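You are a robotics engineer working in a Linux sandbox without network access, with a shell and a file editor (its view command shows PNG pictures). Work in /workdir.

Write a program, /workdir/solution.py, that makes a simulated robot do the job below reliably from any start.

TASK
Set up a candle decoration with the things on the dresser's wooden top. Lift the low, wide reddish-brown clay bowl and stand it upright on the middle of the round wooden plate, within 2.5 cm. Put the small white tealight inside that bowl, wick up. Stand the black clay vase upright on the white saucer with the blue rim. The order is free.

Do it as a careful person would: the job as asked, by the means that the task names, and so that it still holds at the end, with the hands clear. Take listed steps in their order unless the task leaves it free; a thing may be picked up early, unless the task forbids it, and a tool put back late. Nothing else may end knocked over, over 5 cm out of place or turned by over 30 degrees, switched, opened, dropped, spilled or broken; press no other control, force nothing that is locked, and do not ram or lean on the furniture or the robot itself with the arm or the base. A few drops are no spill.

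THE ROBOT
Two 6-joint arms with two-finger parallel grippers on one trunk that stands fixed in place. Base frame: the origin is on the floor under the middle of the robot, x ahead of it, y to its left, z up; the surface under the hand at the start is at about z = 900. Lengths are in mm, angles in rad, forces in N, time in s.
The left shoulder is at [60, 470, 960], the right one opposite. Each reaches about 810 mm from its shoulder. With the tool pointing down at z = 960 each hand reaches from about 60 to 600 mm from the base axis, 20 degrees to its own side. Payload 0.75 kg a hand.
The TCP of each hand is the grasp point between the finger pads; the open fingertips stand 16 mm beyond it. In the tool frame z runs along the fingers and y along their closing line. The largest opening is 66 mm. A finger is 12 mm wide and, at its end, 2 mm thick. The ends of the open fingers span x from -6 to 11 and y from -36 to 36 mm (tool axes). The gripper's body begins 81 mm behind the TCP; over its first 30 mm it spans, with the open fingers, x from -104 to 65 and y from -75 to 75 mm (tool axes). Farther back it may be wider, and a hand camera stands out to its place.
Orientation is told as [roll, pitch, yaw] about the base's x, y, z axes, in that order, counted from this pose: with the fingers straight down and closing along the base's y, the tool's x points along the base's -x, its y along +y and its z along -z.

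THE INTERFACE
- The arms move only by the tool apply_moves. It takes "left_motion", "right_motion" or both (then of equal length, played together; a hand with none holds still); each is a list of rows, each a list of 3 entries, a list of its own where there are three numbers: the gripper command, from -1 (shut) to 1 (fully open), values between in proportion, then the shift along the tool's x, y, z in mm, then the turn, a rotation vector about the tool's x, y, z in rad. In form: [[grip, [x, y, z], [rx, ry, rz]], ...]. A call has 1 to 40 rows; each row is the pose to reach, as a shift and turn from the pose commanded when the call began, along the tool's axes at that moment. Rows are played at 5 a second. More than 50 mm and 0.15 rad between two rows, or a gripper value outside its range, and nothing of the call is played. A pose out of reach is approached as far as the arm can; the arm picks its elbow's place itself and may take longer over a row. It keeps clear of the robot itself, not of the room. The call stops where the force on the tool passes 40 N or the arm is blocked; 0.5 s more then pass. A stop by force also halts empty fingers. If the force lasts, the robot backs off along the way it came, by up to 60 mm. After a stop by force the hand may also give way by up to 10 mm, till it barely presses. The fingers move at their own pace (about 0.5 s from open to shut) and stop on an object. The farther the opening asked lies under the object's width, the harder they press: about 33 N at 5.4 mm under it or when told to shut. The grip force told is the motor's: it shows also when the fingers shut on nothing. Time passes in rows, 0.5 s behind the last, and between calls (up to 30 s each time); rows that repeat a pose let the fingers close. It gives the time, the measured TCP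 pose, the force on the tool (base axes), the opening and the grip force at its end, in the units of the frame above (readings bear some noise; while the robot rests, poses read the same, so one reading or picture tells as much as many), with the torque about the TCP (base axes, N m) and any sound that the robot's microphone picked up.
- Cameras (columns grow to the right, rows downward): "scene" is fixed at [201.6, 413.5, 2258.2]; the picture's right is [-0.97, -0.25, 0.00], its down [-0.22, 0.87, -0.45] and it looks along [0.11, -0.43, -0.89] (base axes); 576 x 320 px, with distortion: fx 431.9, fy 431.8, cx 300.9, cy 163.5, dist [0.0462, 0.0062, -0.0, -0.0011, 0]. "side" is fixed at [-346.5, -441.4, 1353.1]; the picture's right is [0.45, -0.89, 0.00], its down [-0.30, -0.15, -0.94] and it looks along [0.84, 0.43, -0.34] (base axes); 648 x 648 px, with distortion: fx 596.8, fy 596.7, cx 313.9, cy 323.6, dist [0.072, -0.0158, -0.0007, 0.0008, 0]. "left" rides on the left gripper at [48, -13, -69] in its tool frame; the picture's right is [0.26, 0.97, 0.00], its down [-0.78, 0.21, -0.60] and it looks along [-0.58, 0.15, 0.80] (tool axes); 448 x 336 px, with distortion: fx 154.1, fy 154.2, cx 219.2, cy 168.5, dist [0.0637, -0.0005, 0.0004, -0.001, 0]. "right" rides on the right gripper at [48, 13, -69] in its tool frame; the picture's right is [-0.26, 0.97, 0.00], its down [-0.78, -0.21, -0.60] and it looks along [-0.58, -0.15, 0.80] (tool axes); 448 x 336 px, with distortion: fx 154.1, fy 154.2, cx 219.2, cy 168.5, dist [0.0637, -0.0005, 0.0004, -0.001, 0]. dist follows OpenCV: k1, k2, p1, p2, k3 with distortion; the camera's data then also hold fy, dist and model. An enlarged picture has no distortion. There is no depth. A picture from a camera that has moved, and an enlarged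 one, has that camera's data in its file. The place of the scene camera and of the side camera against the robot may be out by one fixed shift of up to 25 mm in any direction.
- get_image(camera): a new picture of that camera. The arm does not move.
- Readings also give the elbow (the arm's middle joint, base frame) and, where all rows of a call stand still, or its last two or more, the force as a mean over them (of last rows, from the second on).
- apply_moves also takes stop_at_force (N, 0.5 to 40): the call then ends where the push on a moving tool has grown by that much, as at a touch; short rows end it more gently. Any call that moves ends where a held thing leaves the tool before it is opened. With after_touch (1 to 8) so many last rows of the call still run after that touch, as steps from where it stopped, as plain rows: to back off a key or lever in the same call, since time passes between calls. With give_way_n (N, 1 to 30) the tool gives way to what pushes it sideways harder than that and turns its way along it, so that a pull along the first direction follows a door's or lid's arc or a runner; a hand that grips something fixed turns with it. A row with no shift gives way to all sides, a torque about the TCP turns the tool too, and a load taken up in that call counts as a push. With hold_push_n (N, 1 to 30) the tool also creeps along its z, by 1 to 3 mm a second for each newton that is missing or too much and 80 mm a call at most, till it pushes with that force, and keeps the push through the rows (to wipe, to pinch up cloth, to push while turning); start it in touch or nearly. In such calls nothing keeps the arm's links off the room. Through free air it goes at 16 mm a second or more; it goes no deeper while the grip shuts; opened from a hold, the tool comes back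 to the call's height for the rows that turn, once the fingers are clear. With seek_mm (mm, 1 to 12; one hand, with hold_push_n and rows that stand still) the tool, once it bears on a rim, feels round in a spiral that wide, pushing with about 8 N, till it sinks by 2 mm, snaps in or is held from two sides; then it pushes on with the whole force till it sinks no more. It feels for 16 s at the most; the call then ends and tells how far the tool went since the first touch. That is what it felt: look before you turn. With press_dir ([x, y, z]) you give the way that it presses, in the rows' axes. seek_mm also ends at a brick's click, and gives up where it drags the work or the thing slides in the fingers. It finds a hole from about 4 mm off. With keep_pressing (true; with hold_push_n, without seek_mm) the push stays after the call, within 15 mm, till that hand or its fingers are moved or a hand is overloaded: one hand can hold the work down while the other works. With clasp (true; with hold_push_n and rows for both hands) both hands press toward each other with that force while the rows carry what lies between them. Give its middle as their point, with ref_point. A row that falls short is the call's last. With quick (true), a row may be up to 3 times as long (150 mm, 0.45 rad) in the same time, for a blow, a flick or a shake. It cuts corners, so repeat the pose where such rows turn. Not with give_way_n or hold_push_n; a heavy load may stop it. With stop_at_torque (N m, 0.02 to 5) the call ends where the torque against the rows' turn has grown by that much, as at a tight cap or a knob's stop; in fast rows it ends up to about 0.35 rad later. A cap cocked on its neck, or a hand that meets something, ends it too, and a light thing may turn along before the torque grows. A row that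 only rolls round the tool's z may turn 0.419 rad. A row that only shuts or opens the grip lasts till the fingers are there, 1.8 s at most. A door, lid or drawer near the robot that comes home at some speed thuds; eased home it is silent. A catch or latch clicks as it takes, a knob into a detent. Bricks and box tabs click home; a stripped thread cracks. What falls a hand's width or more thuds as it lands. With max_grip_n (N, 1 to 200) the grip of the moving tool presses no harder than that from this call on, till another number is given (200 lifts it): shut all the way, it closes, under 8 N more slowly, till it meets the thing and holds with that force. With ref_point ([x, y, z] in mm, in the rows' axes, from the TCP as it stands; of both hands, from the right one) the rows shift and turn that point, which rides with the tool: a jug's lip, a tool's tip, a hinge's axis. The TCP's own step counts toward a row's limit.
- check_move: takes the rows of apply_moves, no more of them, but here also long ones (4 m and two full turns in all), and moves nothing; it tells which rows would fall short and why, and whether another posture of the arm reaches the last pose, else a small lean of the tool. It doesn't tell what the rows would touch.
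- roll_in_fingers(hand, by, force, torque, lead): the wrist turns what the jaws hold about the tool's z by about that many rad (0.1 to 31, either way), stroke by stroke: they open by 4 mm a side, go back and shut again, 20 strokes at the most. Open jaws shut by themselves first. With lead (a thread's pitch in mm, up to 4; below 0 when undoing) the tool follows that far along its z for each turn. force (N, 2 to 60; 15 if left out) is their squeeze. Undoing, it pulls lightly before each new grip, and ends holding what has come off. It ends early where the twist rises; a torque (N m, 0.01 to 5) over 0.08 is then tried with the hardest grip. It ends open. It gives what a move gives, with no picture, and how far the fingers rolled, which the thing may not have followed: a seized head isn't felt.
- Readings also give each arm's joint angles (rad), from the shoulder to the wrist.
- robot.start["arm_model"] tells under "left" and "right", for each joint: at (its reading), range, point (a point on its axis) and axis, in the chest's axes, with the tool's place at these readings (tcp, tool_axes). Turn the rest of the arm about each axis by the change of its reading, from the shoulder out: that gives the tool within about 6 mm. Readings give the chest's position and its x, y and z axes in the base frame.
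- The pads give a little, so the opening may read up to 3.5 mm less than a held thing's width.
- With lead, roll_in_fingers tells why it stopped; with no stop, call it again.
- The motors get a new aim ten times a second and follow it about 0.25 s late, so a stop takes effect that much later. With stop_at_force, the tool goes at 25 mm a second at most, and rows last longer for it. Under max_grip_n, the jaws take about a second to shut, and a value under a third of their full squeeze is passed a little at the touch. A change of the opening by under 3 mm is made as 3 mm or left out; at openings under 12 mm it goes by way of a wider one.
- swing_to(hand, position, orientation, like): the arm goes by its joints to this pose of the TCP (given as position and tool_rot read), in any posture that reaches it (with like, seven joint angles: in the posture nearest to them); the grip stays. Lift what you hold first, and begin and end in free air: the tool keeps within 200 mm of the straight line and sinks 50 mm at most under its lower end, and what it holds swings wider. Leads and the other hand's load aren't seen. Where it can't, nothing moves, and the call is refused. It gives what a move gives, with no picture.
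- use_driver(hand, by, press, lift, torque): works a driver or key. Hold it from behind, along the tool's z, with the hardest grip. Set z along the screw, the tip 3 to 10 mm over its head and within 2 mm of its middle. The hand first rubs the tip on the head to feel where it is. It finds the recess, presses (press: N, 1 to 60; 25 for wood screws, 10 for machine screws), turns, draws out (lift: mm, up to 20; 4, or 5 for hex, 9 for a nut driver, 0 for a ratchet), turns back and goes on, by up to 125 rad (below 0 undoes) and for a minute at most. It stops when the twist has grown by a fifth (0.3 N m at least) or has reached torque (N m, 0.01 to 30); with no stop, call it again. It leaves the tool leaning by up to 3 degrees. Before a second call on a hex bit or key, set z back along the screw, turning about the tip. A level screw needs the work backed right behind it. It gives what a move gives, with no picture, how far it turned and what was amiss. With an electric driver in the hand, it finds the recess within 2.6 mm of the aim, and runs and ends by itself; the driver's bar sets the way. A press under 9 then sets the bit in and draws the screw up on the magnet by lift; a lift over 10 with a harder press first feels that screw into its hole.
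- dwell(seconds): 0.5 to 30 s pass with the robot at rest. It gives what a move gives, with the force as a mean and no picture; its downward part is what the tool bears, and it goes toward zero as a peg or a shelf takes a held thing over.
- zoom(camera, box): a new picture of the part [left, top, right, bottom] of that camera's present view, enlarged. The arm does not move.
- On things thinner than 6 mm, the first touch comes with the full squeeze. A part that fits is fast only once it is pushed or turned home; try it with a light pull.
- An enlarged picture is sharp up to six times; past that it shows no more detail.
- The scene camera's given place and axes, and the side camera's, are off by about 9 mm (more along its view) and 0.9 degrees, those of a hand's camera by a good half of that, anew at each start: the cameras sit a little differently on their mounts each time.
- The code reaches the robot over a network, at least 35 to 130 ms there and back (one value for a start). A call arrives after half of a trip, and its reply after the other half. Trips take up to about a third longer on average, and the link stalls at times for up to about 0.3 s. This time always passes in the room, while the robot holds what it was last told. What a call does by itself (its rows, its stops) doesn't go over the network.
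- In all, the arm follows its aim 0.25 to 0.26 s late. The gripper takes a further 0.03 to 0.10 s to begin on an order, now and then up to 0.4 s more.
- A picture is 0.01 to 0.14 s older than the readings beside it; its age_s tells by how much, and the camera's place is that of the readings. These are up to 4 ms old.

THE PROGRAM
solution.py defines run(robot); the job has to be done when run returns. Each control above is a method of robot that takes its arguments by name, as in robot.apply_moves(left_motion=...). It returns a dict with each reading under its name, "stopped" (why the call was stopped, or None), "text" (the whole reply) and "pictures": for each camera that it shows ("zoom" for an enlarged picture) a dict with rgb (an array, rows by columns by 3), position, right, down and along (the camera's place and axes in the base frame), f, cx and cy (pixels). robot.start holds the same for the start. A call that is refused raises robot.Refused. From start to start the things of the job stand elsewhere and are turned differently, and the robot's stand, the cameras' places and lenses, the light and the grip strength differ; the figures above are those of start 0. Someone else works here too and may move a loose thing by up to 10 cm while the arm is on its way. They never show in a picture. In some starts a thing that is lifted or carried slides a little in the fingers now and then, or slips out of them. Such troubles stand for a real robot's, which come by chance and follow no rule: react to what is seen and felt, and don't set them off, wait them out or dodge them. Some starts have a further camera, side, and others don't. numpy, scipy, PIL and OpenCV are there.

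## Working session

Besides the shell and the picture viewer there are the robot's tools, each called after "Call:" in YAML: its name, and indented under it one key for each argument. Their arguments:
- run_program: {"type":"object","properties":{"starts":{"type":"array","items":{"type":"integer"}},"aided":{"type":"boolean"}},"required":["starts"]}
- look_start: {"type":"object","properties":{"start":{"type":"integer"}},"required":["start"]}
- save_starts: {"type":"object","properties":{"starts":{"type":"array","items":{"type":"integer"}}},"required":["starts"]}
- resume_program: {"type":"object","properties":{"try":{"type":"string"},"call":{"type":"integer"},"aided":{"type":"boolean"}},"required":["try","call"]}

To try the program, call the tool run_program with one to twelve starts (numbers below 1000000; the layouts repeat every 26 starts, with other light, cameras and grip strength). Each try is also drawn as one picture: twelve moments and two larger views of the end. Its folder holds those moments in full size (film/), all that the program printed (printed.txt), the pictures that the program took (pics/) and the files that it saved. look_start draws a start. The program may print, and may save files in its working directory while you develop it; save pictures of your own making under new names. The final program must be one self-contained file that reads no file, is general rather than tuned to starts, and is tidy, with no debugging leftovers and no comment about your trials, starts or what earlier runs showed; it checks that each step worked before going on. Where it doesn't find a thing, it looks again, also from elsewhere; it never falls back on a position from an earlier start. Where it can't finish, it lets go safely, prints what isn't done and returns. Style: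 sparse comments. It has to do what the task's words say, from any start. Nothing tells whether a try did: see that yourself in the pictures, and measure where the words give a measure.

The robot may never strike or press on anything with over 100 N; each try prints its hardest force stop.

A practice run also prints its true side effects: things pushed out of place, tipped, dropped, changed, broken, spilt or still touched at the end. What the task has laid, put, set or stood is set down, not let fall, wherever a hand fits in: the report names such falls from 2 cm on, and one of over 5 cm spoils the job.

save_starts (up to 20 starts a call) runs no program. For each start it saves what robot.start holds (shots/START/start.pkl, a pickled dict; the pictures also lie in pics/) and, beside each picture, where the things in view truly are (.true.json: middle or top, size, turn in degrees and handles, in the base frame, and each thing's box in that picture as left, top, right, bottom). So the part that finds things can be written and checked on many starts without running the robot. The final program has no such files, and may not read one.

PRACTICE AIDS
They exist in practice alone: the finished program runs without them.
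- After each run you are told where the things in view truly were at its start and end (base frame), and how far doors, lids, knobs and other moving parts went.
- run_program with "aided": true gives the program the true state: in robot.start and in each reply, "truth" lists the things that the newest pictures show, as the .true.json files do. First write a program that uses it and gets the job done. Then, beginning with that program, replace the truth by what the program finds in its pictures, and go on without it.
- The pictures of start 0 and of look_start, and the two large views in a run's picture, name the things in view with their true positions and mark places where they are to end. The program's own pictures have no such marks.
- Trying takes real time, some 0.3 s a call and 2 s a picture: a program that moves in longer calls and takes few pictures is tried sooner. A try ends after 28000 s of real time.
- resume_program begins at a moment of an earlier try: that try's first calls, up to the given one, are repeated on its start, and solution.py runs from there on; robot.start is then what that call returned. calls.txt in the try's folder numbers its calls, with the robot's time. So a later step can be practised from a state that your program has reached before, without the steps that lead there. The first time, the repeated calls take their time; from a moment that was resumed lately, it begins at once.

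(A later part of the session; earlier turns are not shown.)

```bash
cd /workdir; cat dev/motion.py
```

```text
class Arm:
    """One arm. Its poses are the place between the fingertips, a tilt away from the shoulder, and a roll.

    The motors' readings are off by a skew of the tool and by a height, which the camera's sightings make good."""

    DOWN = np.diag([-1.0, 1.0, -1.0])
    TIPS = np.array([3.5, 0.0, 16.0])
    CRANK = np.arctan(0.2) * np.array([0, 1, -1, 0, 0, 0])
    STRETCH, WIDE, READY, HIGH = 575.0, 66.0, 220.0, TOP + 225
    CABINET, CEILING = 400.0, TOP + 315

    def __init__(self, robot, side):
        self.robot, self.side = robot, side
        self.outward = 1 if side == "left" else -1
        model = robot.start["arm_model"][side]
        chain = np.array([model["point"][i] for i in (1, 3, 5)] + [model["tcp"]])
        self.shoulder = chain[0] + robot.start["chest position"]
        self.upper, self.fore, hand = np.linalg.norm(np.diff(chain, axis=0), axis=1)
        self.hand = self.TIPS + hand * UP
        self.skew, self.raised = UPRIGHT, 0.0
        self.signs = np.array([-self.outward, 1, 1, -self.outward, 1, -self.outward])
        self.learnt, self.bent = np.zeros((3, 6)), 0.95
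        self.grip, self.load, self.parked = 1.0, None, False
        self.read(robot.start)
        self.view = View(robot.start["pictures"][side])
        self.mount = (self.view.eye - self.tips) @ self.rot, self.rot.T @ self.view.axes
        self.mount_score = 0.0
        self.settle()

    def read(self, reply):
        self.reply = reply
        rot = Rotation.from_euler("xyz", reply[f"{self.side}_tool_rot"]).as_matrix() @ self.DOWN
        self.tips = reply[f"{self.side}_position"] + rot @ self.TIPS + self.raised * UP
        self.rot = rot @ self.skew
        self.q = self.signs * np.delete(reply[f"{self.side}_joint angles"], 2) + self.CRANK
        self.gap = float(reply[f"{self.side}_finger_gap"])

    def settle(self):
        """Commands the posture that the arm is in, so that the commanded pose is known."""
        p, R = self.commanded = self.pose(self.q + self.lead(self.q, 0))
        angles = Rotation.from_matrix(R @ self.DOWN).as_euler("xyz")
        try:
            self.read(self.robot.swing_to(hand=self.side, position=p.tolist(), orientation=angles.tolist(),
                                          like=list(self.reply[f"{self.side}_joint angles"])))
        except self.robot.Refused:
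            self.commanded = self.pose(self.q)
        if self.reply["stopped"]:
            self.commanded = self.pose(self.q)
        self.aim, self.tilt = self.tips, float(np.arcsin(self.rot[:, 2] @ self.heading(self.tips)))
        M = self.frame(self.tips, self.tilt, 0).T @ self.rot
        self.roll = float(np.arctan2(M[1, 0], M[0, 0]))

    def level(self, seen, height):
        """Corrects the readings so that what was seen stands upright at this height. Gives its place then."""
        place = self.tips + (seen.place - self.tips) @ seen.axes
        self.skew = self.skew @ self.rot.T @ seen.axes.T @ self.rot
        self.raised += height - place[2]
        self.aim = self.aim + (height - place[2]) * UP
        self.read(self.reply)
        return np.r_[place[:2], height]

    def held(self):
        return Sighting(self.tips + self.rot @ self.load.foot, self.rot @ self.load.axes)

    def distance(self, p):
        return apart(p, self.shoulder)

    def heading(self, p):
        return unit((p[:3] - self.shoulder) * [1, 1, 0])

    def toward(self, p, distance, z):
        return np.r_[(self.shoulder + distance * self.heading(p))[:2], z]

    def frame(self, p, tilt, roll):
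        h = self.heading(p)
        angles = np.broadcast_arrays(np.arctan2(h[1], h[0]), np.pi - tilt, roll)
        return Rotation.from_euler("ZYZ", np.stack(angles, -1)).as_matrix()

    def wrist(self, p, R):
        return p - self.raised * UP - R @ self.skew.T @ self.hand - self.shoulder

    def least_tilt(self, p, tilt, roll):
        tilts = np.linspace(tilt, max(tilt, 1.0), 60)
        spare = self.STRETCH - np.linalg.norm(self.wrist(p, self.frame(p, tilts, roll)), axis=1)
        k = max(np.minimum(spare, 0).argmax(), 1)
        return tilt if spare[0] >= 0 else np.interp(0, spare[k - 1:k + 1], tilts[k - 1:k + 1])

    def attitude(self, p, tilt, roll):
        return self.frame(p, self.least_tilt(p, tilt, roll), roll)

    def joints(self, p, R):
        w, a, b = self.wrist(p, R), self.upper, self.fore
        elbow = np.arccos(np.clip((w @ w - a * a - b * b) / (2 * a * b), -1, 0.99))
        lift = np.arctan2(norm(w[:2]), w[2]) - np.arctan2(b * np.sin(elbow), a + b * np.cos(elbow))
        waist = np.arctan2(w[1], w[0])
        wrist = Rotation.from_euler("ZY", [waist, lift + elbow]).as_matrix().T @ R @ self.skew.T
        return np.r_[waist, lift, elbow, Rotation.from_matrix(wrist).as_euler("ZYZ")]

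    def pose(self, q):
        """The TCP's pose as the motors reckon it."""
        upper, fore = Rotation.from_euler("ZY", [[q[0], q[1]], [q[0], q[1] + q[2]]]).as_matrix()
        R = fore @ Rotation.from_euler("ZYZ", q[3:]).as_matrix()
        return self.shoulder + self.upper * upper[:, 2] + self.fore * fore[:, 2] + R @ (self.hand - self.TIPS), R

    def lead(self, q, way):
        """How far each joint's command must lie ahead of it to overcome friction, by the way (-1, 0, 1) it turns."""
        upper, fore, hand = np.sin(np.cumsum(q[[1, 2, 4]])) * [self.upper, self.fore, self.hand[2]]
        lever = upper + fore + 0.35 * hand
        back = 1e-3 * np.array([-2, -3 - 0.093 * lever, -13, 0, -5, 0]) + self.learnt[0]
        ahead = 1e-3 * np.array([2, 12 - 0.032 * lever, 3, 0, 3, 0]) + self.learnt[2]
        weight = 1.3e-5 * (self.load is not None and self.load.name != "tealight")
        sag = weight * np.array([0, upper + fore + hand, fore + hand, 0, hand, 0])
        return (back + ahead + way * np.maximum(ahead - back, 0)) / 2 - sag

    def play(self, rows):
        """Plays rows of (grip, joint commands)."""
        poses, grips = [self.commanded], []
        for grip, q in rows:
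            (p0, R0), (p, R) = poses[-1], self.pose(q)
            spin = rotvec(R0.T @ R)
            n = int(max(norm(p - p0) / 48, norm(spin) / 0.145)) + 1
            poses += [(p0 + (p - p0) * k / n, R0 @ turn(spin * k / n)) for k in range(1, n + 1)]
            grips += [float(grip)] * n
        self.parked = False
        for i in range(0, len(grips), 40):
            (p0, R0), *part = poses[i:i + 41]
            motion = [[g, ((p - p0) @ R0).tolist(), rotvec(R0.T @ R).tolist()] for g, (p, R) in zip(grips[i:], part)]
            self.read(self.robot.apply_moves(**{f"{self.side}_motion": motion}))
            if self.reply["stopped"] or "short" in self.reply["text"]:
                why = self.reply["stopped"] or "out of reach"
                self.settle()
                raise Stop(f"the {self.side} arm was held up: {why}")
            self.commanded = part[-1]

    def stairs(self, qs, step):
        """The postures along qs, each with the one of shoulder and elbow that may rest.

        In a stretched arm, friction reads as a great force when shoulder and elbow turn against each other.
        There they take turns, the one that lifts going first."""
        last = qs[0]
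        for k, q in enumerate(qs[1:], 2):
            d = q - last
            steps = self.STRETCH * max(abs(d[1]), abs(d[2]) / 2) / step
            if d[1] * d[2] >= 0 or min(abs(d[1:3])) < 5e-4 or min(q[2], last[2]) > self.bent:
                yield q, 1 + (abs(d[1]) > abs(d[2]))
            elif steps < 0.7 and k < len(qs):
                continue
            else:
                n, order = int(steps + 0.7) or 1, [1, 2] if d[1] < 0 else [2, 1]
                for i in range(4 * n):
                    share = np.full(6, (i + 1) / 4 / n)
                    share[order] = (i // 4 + 1) / n, (i + 2) // 4 / n
                    stair = last + share * d
                    stair[4] += (share[0] - share[1:3]) @ d[1:3]
                    yield stair, order[i % 4 < 2]
            last = q

    def move(self, goal, pace):
        start = np.r_[self.aim, self.tilt, self.roll]
        swing = norm([norm(self.heading(start) - self.heading(goal)), *(goal - start)[3:]])
        n = int(1.4 * max(norm((goal - start)[:3]), swing / 0.004) / pace) + 1
        shares = np.sin(np.pi / 2 * np.arange(n + 1) / n) ** 2
        path = start + np.outer(shares, goal - start)
        x, _, z = np.array([self.shoulder + self.wrist(s[:3], self.attitude(s[:3], *s[3:])) for s in path]).T
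        too_high = z - self.CEILING - 1.5 * np.maximum(self.CABINET - x, 0)
        path[:, 2] -= np.maximum(too_high - max(too_high[0], too_high[-1], 0), 0)
        qs = np.array([self.joints(s[:3], self.attitude(s[:3], *s[3:])) for s in path])
        qs += np.outer(1 - shares, self.q - qs[0])
        last, way, rows = self.q, np.zeros(6), []
        for q, resting in self.stairs(qs, np.clip(2 * pace, 16, 32)):
            turning = abs(q - last) > 0.002
            way, last = np.where(turning, np.sign(q - last), way), np.where(turning, q, last)
            driven = (np.arange(6) != resting) | (way[1] * way[2] >= 0) | (q[2] > self.bent)
            rows.append((self.grip, q + self.lead(q, way * driven)))
        self.aim, self.tilt, self.roll = goal[:3], goal[3], goal[4]
        self.play(rows)
        return way

    def go(self, p, tilt=None, roll=None, pace=32.0):
        """Moves in a straight line, at pace mm a row at most, and learns from what each joint misses."""
        goal = np.r_[p, self.tilt if tilt is None else tilt, self.roll if roll is None else roll]
        for attempt in range(3):
            try:
                way = self.move(goal, pace)
                break
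            except Stop as stop:
                if "force" not in str(stop) or self.q[2] > 1.3 or attempt == 2:
                    raise
                self.bent += 0.15
        J = np.array([self.pose(self.q + 1e-4 * e)[0] - self.pose(self.q)[0] for e in np.eye(6)[:3]]) / 1e-4
        missed = np.linalg.solve(J @ J.T + 200 ** 2 * np.eye(3), J @ np.clip(self.aim - self.tips, -8, 8))
        self.learnt[:, :3] += (0.15 + 0.45 * (np.c_[[-1, 0, 1]] == way[:3])) * missed
        self.learnt = np.clip(self.learnt, -0.025, 0.025)

    def touch_down(self, lowest):
        """Sinks by the shoulder alone, which keeps the friction steady, till the hand follows no more."""
        down = np.eye(6)[1]
        q, chances = self.q + self.lead(self.q, down), 4
        while chances and self.tips[2] > lowest:
            z, q = self.tips[2], q + 0.008 * down
            self.play([(self.grip, q)])
            chances = 1 if z - self.tips[2] > 0.0032 * self.distance(self.tips) else chances - 1
        self.aim = self.tips

    def fingers(self, gap, rows=2):
        """Opens or shuts the fingers; in rows small steps where they are wide enough to follow those."""
        gaps = [*np.linspace(max(self.gap, 14), max(gap, 16), rows + 1)[1:], gap, gap]
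        grips = np.clip(2 * np.array(gaps) / self.WIDE - 1, -1, 1)
        self.grip = grips[-1]
        self.play([(grip, self.q + self.lead(self.q, 0)) for grip in grips])

    def back_off(self, by):
        self.go(self.tips - by * self.rot[:, 2], pace=14)

    def draw_back(self):
        if self.distance(self.aim) > self.READY + 1 or self.aim[2] < self.HIGH - 1:
            self.go(self.toward(self.aim, min(self.READY, self.distance(self.aim)), self.HIGH))

    def come_to(self, p, tilt, roll):
        """Goes to a pose by way of the free air in front of the dresser."""
        self.draw_back()
        self.go(self.toward(p, min(self.READY, self.distance(p)), self.HIGH), tilt, roll)
        self.go(p)

    def park(self):
        if self.parked:
            return
        self.draw_back()
        self.skew, self.raised = UPRIGHT, 0.0
        self.go(np.r_[self.shoulder[:2] + [130, 0], self.HIGH], 0, 0)
        if self.grip < 1:
            self.fingers(self.WIDE, rows=0)
        self.parked = True

    def place_camera(self, view):
        view.eye, view.axes = self.tips + self.rot @ self.mount[0], self.rot @ self.mount[1]
        return view

    def look(self, around=None):
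        """A picture of the hand's camera, enlarged to the points around, with the fingers blanked out."""
        if around is None:
            picture = self.robot.get_image(camera=self.side)["pictures"][self.side]
        else:
            picture = self.robot.zoom(camera=self.side, box=self.place_camera(self.view).box(around))["pictures"]["zoom"]
        view = self.place_camera(View(picture))
        if around is None and self.gap > 55 and self.mount_score < 0.9:
            self.calibrate(view)
        for sign in (-1, 1):
            corners = finger(sign, self.gap)
            corners += np.sign(corners - corners.mean(1, keepdims=True)) + 0.5 * UP
            view.hide(self.tips + corners.reshape(-1, 3) @ self.rot.T)
        return view

    def calibrate(self, view):
        """Takes the camera's place on the hand from where it sees the fingers."""
        seen = find_fingers(view, self.tips, self.rot, self.gap)
        if seen.score > max(self.mount_score + 0.02, 0.6):
            self.mount = (view.eye - seen.place) @ self.rot, self.mount[1]
            self.mount_score = seen.score
            self.place_camera(view)

    def body(self, p, tilt, roll, gap):
        """Points on the fingers, the gripper, its cameras and the forearm at a pose."""
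        R = self.attitude(p, tilt, roll)
        fingers = np.r_[finger(1, gap), finger(-1, gap)]
        blocks = [np.mgrid[-33:28:30, -80:81:20, -127:-96:30], np.mgrid[-108:63:13, -25:26:25, -127:-96:30],
                  np.mgrid[42:63:20, -25:26:25, -96:-75:20], np.mgrid[-38:33:35, -35:36:35, -215:-135:25]]
        points = np.concatenate([fingers.reshape(-1, 3), (fingers[0::4] + fingers[1::4]).reshape(-1, 3) / 2]
                                + [block.reshape(3, -1).T for block in blocks])
        q = self.joints(p, R)
        fore = turn(q[0] * UP) @ [np.sin(q[1] + q[2]), 0, np.cos(q[1] + q[2])]
        return np.r_[p + points @ R.T, p - R @ self.hand - np.outer(range(0, 300, 25), fore) - 35 * UP]
```

```bash
cd /workdir; cat dev/job.py
```

```text
GOALS = {"tealight": "bowl", "bowl": "plate", "vase": "saucer"}
FLOORS = {"bowl": 5.0, "plate": 16.0, "saucer": 7.0}
SURE = {"tealight": 0.75, "saucer": 0.45, "plate": 0.35, "bowl": 0.33, "vase": 0.4}
MIDDLE, EXTENT = np.array([495.0, -170.0, TOP]), np.array([225.0, 510.0, 0.0])
NECK, DEPTH = 57.0, 27.0

# How each thing is held: the tips' offset along the heading and their height, the least tilt, how much flatter
# than that the hand comes in, the stops and the opening on the way in, the openings that show a hold, the height
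# it is carried at, and how far from the shoulder it may be taken and put down.
Hold = namedtuple("Hold", "ahead height tilt slant stops opening widths lift take put")
HOLDS = {
    "tealight": Hold(0, 10, 0.0, 0.0, (110, 50, 0), 60, (30, 42), 95, 645, 605),
    "bowl": Hold(-44, 53, 0.38, 0.0, (105, 45, 0), 36, (1.5, 16), 44, 745, 745),
    "vase": Hold(7, 143, 0.87, 0.38, (145, 95, 50, 0), 66, (36, 60), 40, 700, 700),
}
Load = namedtuple("Load", "name foot axes home")


class Job:
    def __init__(self, robot):
        self.robot = robot
        self.arms = [Arm(robot, "left"), Arm(robot, "right")]
        self.places, self.done = {}, set()
        self.scene, self.scene_shift = None, np.zeros(3)

    def other(self, arm):
        return self.arms[arm is self.arms[0]]

    def nearest(self, p):
        return min(self.arms, key=lambda arm: arm.distance(p))

    def floor(self, name, p):
        """The height at which a thing stands at p."""
        bases = [base for base in FLOORS if base != name and base in self.places and name in HOLDS]
        return TOP + sum(FLOORS[base] for base in bases if apart(p, self.places[base]) < SHAPES[base].radius - 10)

    def note(self, name, p):
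        self.places[name] = np.r_[p[:2], self.floor(name, p)]

    def from_above(self, points):
        box = View(self.robot.start["pictures"]["scene"]).box(points)
        view = View(self.robot.zoom(camera="scene", box=box)["pictures"]["zoom"])
        view.eye += self.scene_shift
        return view

    def survey(self, wanted):
        """Finds the things whose place is unknown: from above, and failing that with the hands' cameras."""
        def scan(view, span, **slack):
            for name in SHAPES.keys() - self.places.keys():
                seen = view.find(SHAPES[name], MIDDLE, EXTENT + span * UP, **slack)
                if seen.score > SURE[name] and abs(seen.place[2] - TOP) < 50:
                    self.note(name, seen.place)
            if "bowl" in self.places and "tealight" not in self.places:
                self.peek(view, view.fit(SHAPES["bowl"], self.places["bowl"], **slack))
            return wanted <= self.places.keys()

        for arm in self.arms:
            arm.park()
            if arm.mount_score < 0.9:
                arm.look()
        self.scene = self.from_above(MIDDLE + EXTENT * cuboid(0, 0.9, 0))
        if scan(self.scene, 0, rise=6, lean=0.005):
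            return
        for y in (300, 0, -300):
            if scan(self.from_above(cuboid(MIDDLE + [0, y, 0], 190, 0)), 0, rise=6, lean=0.005):
                return
        for side, y in ((0, 150), (1, -100), (1, -450), (0, -100)):
            arm = self.arms[side]
            self.watch_from(arm, np.array([500.0, y, TOP]))
            if scan(arm.look(), 24, lean=0.05):
                return
            arm.park()
        raise Setback("can't find the " + " and the ".join(wanted - self.places.keys()))

    def spot(self, view, name, near, span, axes=UPRIGHT):
        """Looks for a thing around a place, and forgets where it was if it isn't there."""
        seen = view.find(SHAPES[name], near, (span, span, 36), axes, lean=0.04 if name == "tealight" else 0.1)
        if seen.score < SURE[name] or abs(seen.place[2] - near[2]) > 60:
            self.places.pop(name, None)
            raise Setback(f"the {name} is not where it was")
        return seen

    def sight(self, arm, view, name):
        """Finds a standing thing in a hand's picture, and levels that arm by it."""
        seen = self.spot(view, name, self.places[name], 140)
        place = arm.level(seen, self.floor(name, seen.place))
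        arm.place_camera(view)
        shift = (place - self.places[name]) * [1, 1, 0]
        if not self.scene_shift.any() and norm(shift) < 55:
            self.scene_shift = shift
            self.scene.eye += shift
            self.places = {thing: p + shift for thing, p in self.places.items()}
        self.places[name] = place
        return place

    def peek(self, view, bowl):
        """Whether the tealight is seen standing in the bowl."""
        seen = view.find(SHADED_TEALIGHT, bowl.place + FLOORS["bowl"] * UP, (20, 20, 0), rise=3, lean=0.05)
        inside = seen.score > 0.4 and apart(seen.place, bowl.place) < 25
        if inside:
            self.done.add("tealight")
            self.note("tealight", bowl.place)
        return inside

    def room(self, points, ignore):
        """The least distance from points to the other things."""
        least = 200.0
        for name, place in self.places.items():
            if name not in ignore:
                shape, (x, y, z) = SHAPES[name], (points - place).T
                beside = np.hypot(x, y) - np.interp(z, *shape.profile.T[::-1])
                least = min(least, np.maximum(beside, z - shape.height).min())
        return least

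    def free_spot(self, name, cost):
        """A bare place on the top to put a thing for a while."""
        radius = SHAPES[name].radius
        around = np.mgrid[-3:4, -3:4, 0:1].reshape(3, -1).T * (radius + 20) / 3

        def merit(p):
            r, g, b = self.scene.sample(p + around[None])[0].T
            bare = np.mean((abs(r - b) < 0.35) & (abs(g) < 0.7))
            return 2 * min(self.room(p + np.outer([10, 30, 70], UP), [name]) - radius, 60) + 80 * bare - cost(p)

        return max((np.array([x, y, TOP]) for x in np.arange(345 + radius, 500, 10) for y in range(-200, 201, 10)), key=merit)

    def grasp_pose(self, arm, name, place, roll):
        hold = HOLDS[name]
        p = place + hold.ahead * arm.heading(place) + hold.height * UP
        return p, arm.least_tilt(p, hold.tilt, roll)

    def choose_roll(self, arm, name, target):
        """The roll that keeps the hand clear of the other things, and its wide camera box toward the middle."""
        places, ignore = [self.places[name]], [name]
        if name == "bowl":
            places, ignore = places + [target], ignore + ["tealight", "plate"]
            rolls = {-arm.outward * np.pi / 2: 0, arm.outward * np.pi / 2: 15}
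        elif name == "tealight":
            most = min(np.pi / 2, 0.06 / (self.grasp_pose(arm, name, places[0], 0)[1] + 0.01))
            rolls = {roll: 4 * abs(roll) + 3 * abs(roll - arm.roll) for roll in np.linspace(-most, most, 13)}
        else:
            return 0.0

        def merit(roll):
            poses = [self.grasp_pose(arm, name, place, roll) for place in places]
            return min(25, *(self.room(arm.body(*pose, roll, HOLDS[name].opening), ignore) for pose in poses)) - rolls[roll]

        return max(rolls, key=merit)

    def take(self, arm, name, target):
        """Comes up to a thing by sight, grips it and lifts it."""
        hold, stop = HOLDS[name], 0
        self.other(arm).park()
        roll = self.choose_roll(arm, name, target)
        p, tilt = self.grasp_pose(arm, name, self.places[name], roll)
        along = arm.frame(p, tilt + hold.slant, roll)[:, 2]
        arm.come_to(p - hold.stops[0] * along, tilt, roll)
        for _ in range(10):
            place = self.sight(arm, arm.look(), name)
            self.check_reach(arm, name, hold.take)
            if stop == 0:
                roll = self.choose_roll(arm, name, target)
                if abs(arm.gap - hold.opening) > 4:
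                    arm.fingers(hold.opening, rows=0)
            p, tilt = self.grasp_pose(arm, name, place, roll)
            back, along = arm.tips - (hold.stops[0] - hold.stops[stop]) * along, arm.frame(p, tilt + hold.slant, roll)[:, 2]
            if norm(p - hold.stops[stop] * along - arm.tips) < 9 + hold.stops[stop] / 6 and abs(roll - arm.roll) < 0.4:
                stop += 1
            elif stop:
                arm.go(back, pace=14)
                stop = 0
            arm.go(p - hold.stops[stop] * along, tilt, roll, pace=20)
            if hold.stops[stop] == 0:
                break
        else:
            raise Setback(f"can't get the fingers round the {name}")
        for _ in range(2):
            if norm(p - arm.tips) > 3.5:
                arm.go(p, pace=10)
        arm.fingers(0, rows=5)
        # The bowl's lip settles flat between the fingers, however the hand is tilted.
        R = arm.frame(p, hold.tilt, roll) if name == "bowl" else arm.rot
        arm.load = Load(name, (place - (p if name == "bowl" else arm.tips)) @ R, R.T, place)
        self.done.discard(name)
        self.check_hold(arm)
        arm.go(arm.tips + 38 * UP, pace=10)

    def check_reach(self, arm, name, limit):
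        place = self.places[name]
        if arm.distance(place) > limit + (55 if arm is self.nearest(place) else 20):
            raise Setback(f"the {name} is too far for the {arm.side} arm")

    def holds(self, arm):
        least, most = HOLDS[arm.load.name].widths
        return least < arm.gap < most

    def check_hold(self, arm):
        if not self.holds(arm):
            raise Setback(f"the {arm.load.name} is not in the fingers")

    def over(self, arm, place, lift):
        """Where the tips must be for the held thing to hang lift above a place."""
        p = arm.aim
        for _ in range(3):
            R = arm.attitude(p, arm.tilt, arm.roll)
            low_edge = SHAPES[arm.load.name].profile[0, 0] * norm((R @ arm.load.axes)[:2, 2])
            p = place + (lift + low_edge) * UP - R @ arm.load.foot
        return p

    def carry(self, arm, target):
        """Carries the held thing to above a place, round what stands in between."""
        name = arm.load.name
        start, end = (np.r_[p[:2], TOP + HOLDS[name].lift] for p in (arm.held().place, target))
        if start[2] > arm.held().place[2] + 10:
            arm.go(self.over(arm, start, 0), pace=18)
        self.check_hold(arm)

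        def room(via):
            path = np.r_[np.linspace(start, via, 12), np.linspace(via, end, 12)]
            return min(self.room(path, [name, "tealight", "plate", "saucer"]) - SHAPES[name].radius, 20)

        middle = (start + end) / 2
        via = max((middle - pull * arm.heading(middle) for pull in (0, 40, 80, 120)), key=room)
        if apart(via, middle):
            arm.go(self.over(arm, via, 0), pace=18)
        arm.go(self.over(arm, end, 0), roll=0 if name == "tealight" else None, pace=20)
        self.check_hold(arm)

    def set_down(self, arm, drop, doubt):
        """Lowers the hand by drop, give or take doubt, till the held thing bears. Then lets go."""
        rest = arm.tips[2] - drop
        if drop > doubt + 5:
            arm.go(np.r_[arm.aim[:2], rest + doubt], pace=10)
        arm.touch_down(rest - 2 * doubt)
        self.check_hold(arm)
        opening, arm.load = HOLDS[arm.load.name].opening, None
        arm.fingers(opening, rows=6)
        arm.back_off(80)

    def put_down(self, arm, place):
        name = arm.load.name
        self.carry(arm, place)
        self.note(name, place)
        self.set_down(arm, arm.tips[2] - self.over(arm, place, 0)[2], 12)
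        self.sight(arm, arm.look(), name)

    def put_in_bowl(self, arm):
        self.take(arm, "tealight", self.places["bowl"])
        arm.tilt = 0.0
        self.carry(arm, self.places["bowl"])
        above = 48
        for _ in range(8):
            view, held = arm.look(), arm.held()
            held = view.fit(SHAPES["tealight"], held.place, held.axes)
            view.hide_thing(SHAPES["tealight"], held)
            hangs = np.clip(arm.tips[2] - held.place[2], 5, 16)
            neck = self.sight(arm, view, "bowl") + NECK * UP
            self.check_reach(arm, "bowl", HOLDS["tealight"].put - 10)
            along = arm.attitude(neck, 0, 0)[:, 2]
            aside = norm(np.cross(neck - arm.tips, along))
            if above < 0 and aside < 4:
                break
            if aside > 15:
                arm.back_off(max(48 - above, 1))
            above = 48 if aside > 15 else 26 if above > 26 or aside > 3 else -2
            arm.go(neck - above * along, pace=12)
            self.check_hold(arm)
        else:
            raise Setback("can't get the tealight over the bowl")
        arm.go(neck + min(DEPTH, NECK - FLOORS["bowl"] - hangs) * along, pace=7)
        arm.load = None
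        arm.fingers(arm.gap + 5.5, rows=3)
        arm.go(neck - 30 * along, pace=8)
        arm.fingers(arm.WIDE)
        self.check_tealight(arm)

    def check_tealight(self, arm):
        view = arm.look()
        if not self.peek(view, Sighting(self.sight(arm, view, "bowl"))):
            self.done.discard("tealight")
            self.places.pop("tealight", None)
            raise Setback("the tealight is not in the bowl")

    def watch_from(self, arm, p):
        """Brings a free hand to where its camera sees a place, short of the cabinet overhead."""
        distance = np.clip(arm.distance(p) - 270, 180, min(540, (390 - arm.shoulder[0]) / arm.heading(p)[0]))
        tilt = np.clip(np.arctan2(arm.distance(p) - distance + 85, 200) - 0.25, 0.5, 0.9)
        arm.come_to(arm.toward(p, distance, TOP + 200), tilt, 0)

    def watch(self, watcher, name, expected):
        """Sees a thing and its goal in one picture. Gives the thing, and the way from its foot to the goal's middle."""
        goal = GOALS[name]
        view = watcher.look(np.r_[cuboid(self.places[goal], 140, 0), cuboid(expected.place, 70, SHAPES[name].height + 30)])
        middle = self.sight(watcher, view, goal) + FLOORS[goal] * UP
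        seen = self.spot(view, name, expected.place, 60, expected.axes)
        return seen, middle - seen.place

    def stand(self, arm, name):
        """Stands the bowl or the vase on its goal, with the free hand's camera watching."""
        goal, watcher = GOALS[name], self.other(arm)
        self.take(arm, name, self.places[goal])
        self.carry(arm, self.places[goal])
        self.watch_from(watcher, self.places[goal])
        for attempt in range(6):
            seen, way = self.watch(watcher, name, arm.held())
            drop = -way[2] - SHAPES[name].profile[0, 0] * seen.lean
            if apart(way, 0) < 4 + attempt and drop < 38:
                break
            self.check_reach(arm, goal, HOLDS[name].put + 10)
            arm.go(self.over(arm, arm.held().place + way, 26), pace=12)
            self.check_hold(arm)
        else:
            raise Setback(f"can't get the {name} over the {goal}")
        self.note(name, self.places[goal])
        self.set_down(arm, drop, 12)
        seen, way = self.watch(watcher, name, Sighting(self.places[name]))
        self.note(name, seen.place)
        if apart(way, 0) > 18 or seen.lean > 0.15:
            raise Setback(f"the {name} doesn't stand on the middle of the {goal}")
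        self.done.add(name)

    def bring(self, name):
        """One step toward getting a thing to its goal: all the way, or to where it is easier to go on from."""
        hold, place, goal = HOLDS[name], self.places[name], self.places[GOALS[name]]
        excess = {arm: max(arm.distance(place) - hold.take, arm.distance(goal) - hold.put) for arm in self.arms}
        arm, giver, taker = min(excess, key=excess.get), self.nearest(place), self.nearest(goal)
        if name == "tealight" and taker.distance(goal) > hold.put + 25:
            spot = self.free_spot("bowl", lambda p: 0.5 * max(taker.distance(p) - 540, 0) + 0.05 * apart(p, goal))
            self.take(taker, "bowl", spot)
            self.put_down(taker, spot)
        elif excess[arm] > 0 and giver is not taker:
            spot = self.free_spot(name, lambda p: max(0, *(a.distance(p) - hold.take + 50 for a in self.arms))
                                  + 0.03 * apart(p, place))
            self.take(giver, name, spot)
            self.put_down(giver, spot)
        elif name == "tealight":
            self.put_in_bowl(arm)
        else:
            self.stand(arm, name)

    def recover(self):
        """Puts back what is still held, and takes the hands away from the things."""
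        for arm in sorted(self.arms, key=lambda arm: arm.load is not None):
            if arm.load and self.holds(arm):
                try:
                    self.put_down(arm, arm.load.home)
                except Setback as setback:
                    print(setback)
            if arm.load:
                self.places.pop(arm.load.name, None)
                arm.load = None
            if arm.aim[2] < TOP + 190:
                arm.fingers(min(arm.gap + 5.5, arm.WIDE) if arm.gap > 20 else 30, rows=4)
                arm.back_off(60)
            arm.park()

    def work(self):
        tries = Counter()
        while True:
            name = next((name for name in GOALS if name not in self.done and tries[name] < 6), None)
            if name is None:
                break
            tries[name] += 1
            try:
                wanted = {name, GOALS[name]} if self.places else set(SHAPES)
                if not wanted <= self.places.keys():
                    self.survey(wanted)
                if name not in self.done:
                    self.bring(name)
            except Setback as setback:
                print(setback)
                self.recover()
        for arm in self.arms:
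            arm.park()


def run(robot):
    job = Job(robot)
    job.work()
    for name, goal in GOALS.items():
        if name not in job.done:
            print(f"Not done: the {name} is not {'in' if goal == 'bowl' else 'on'} the {goal}.")
```

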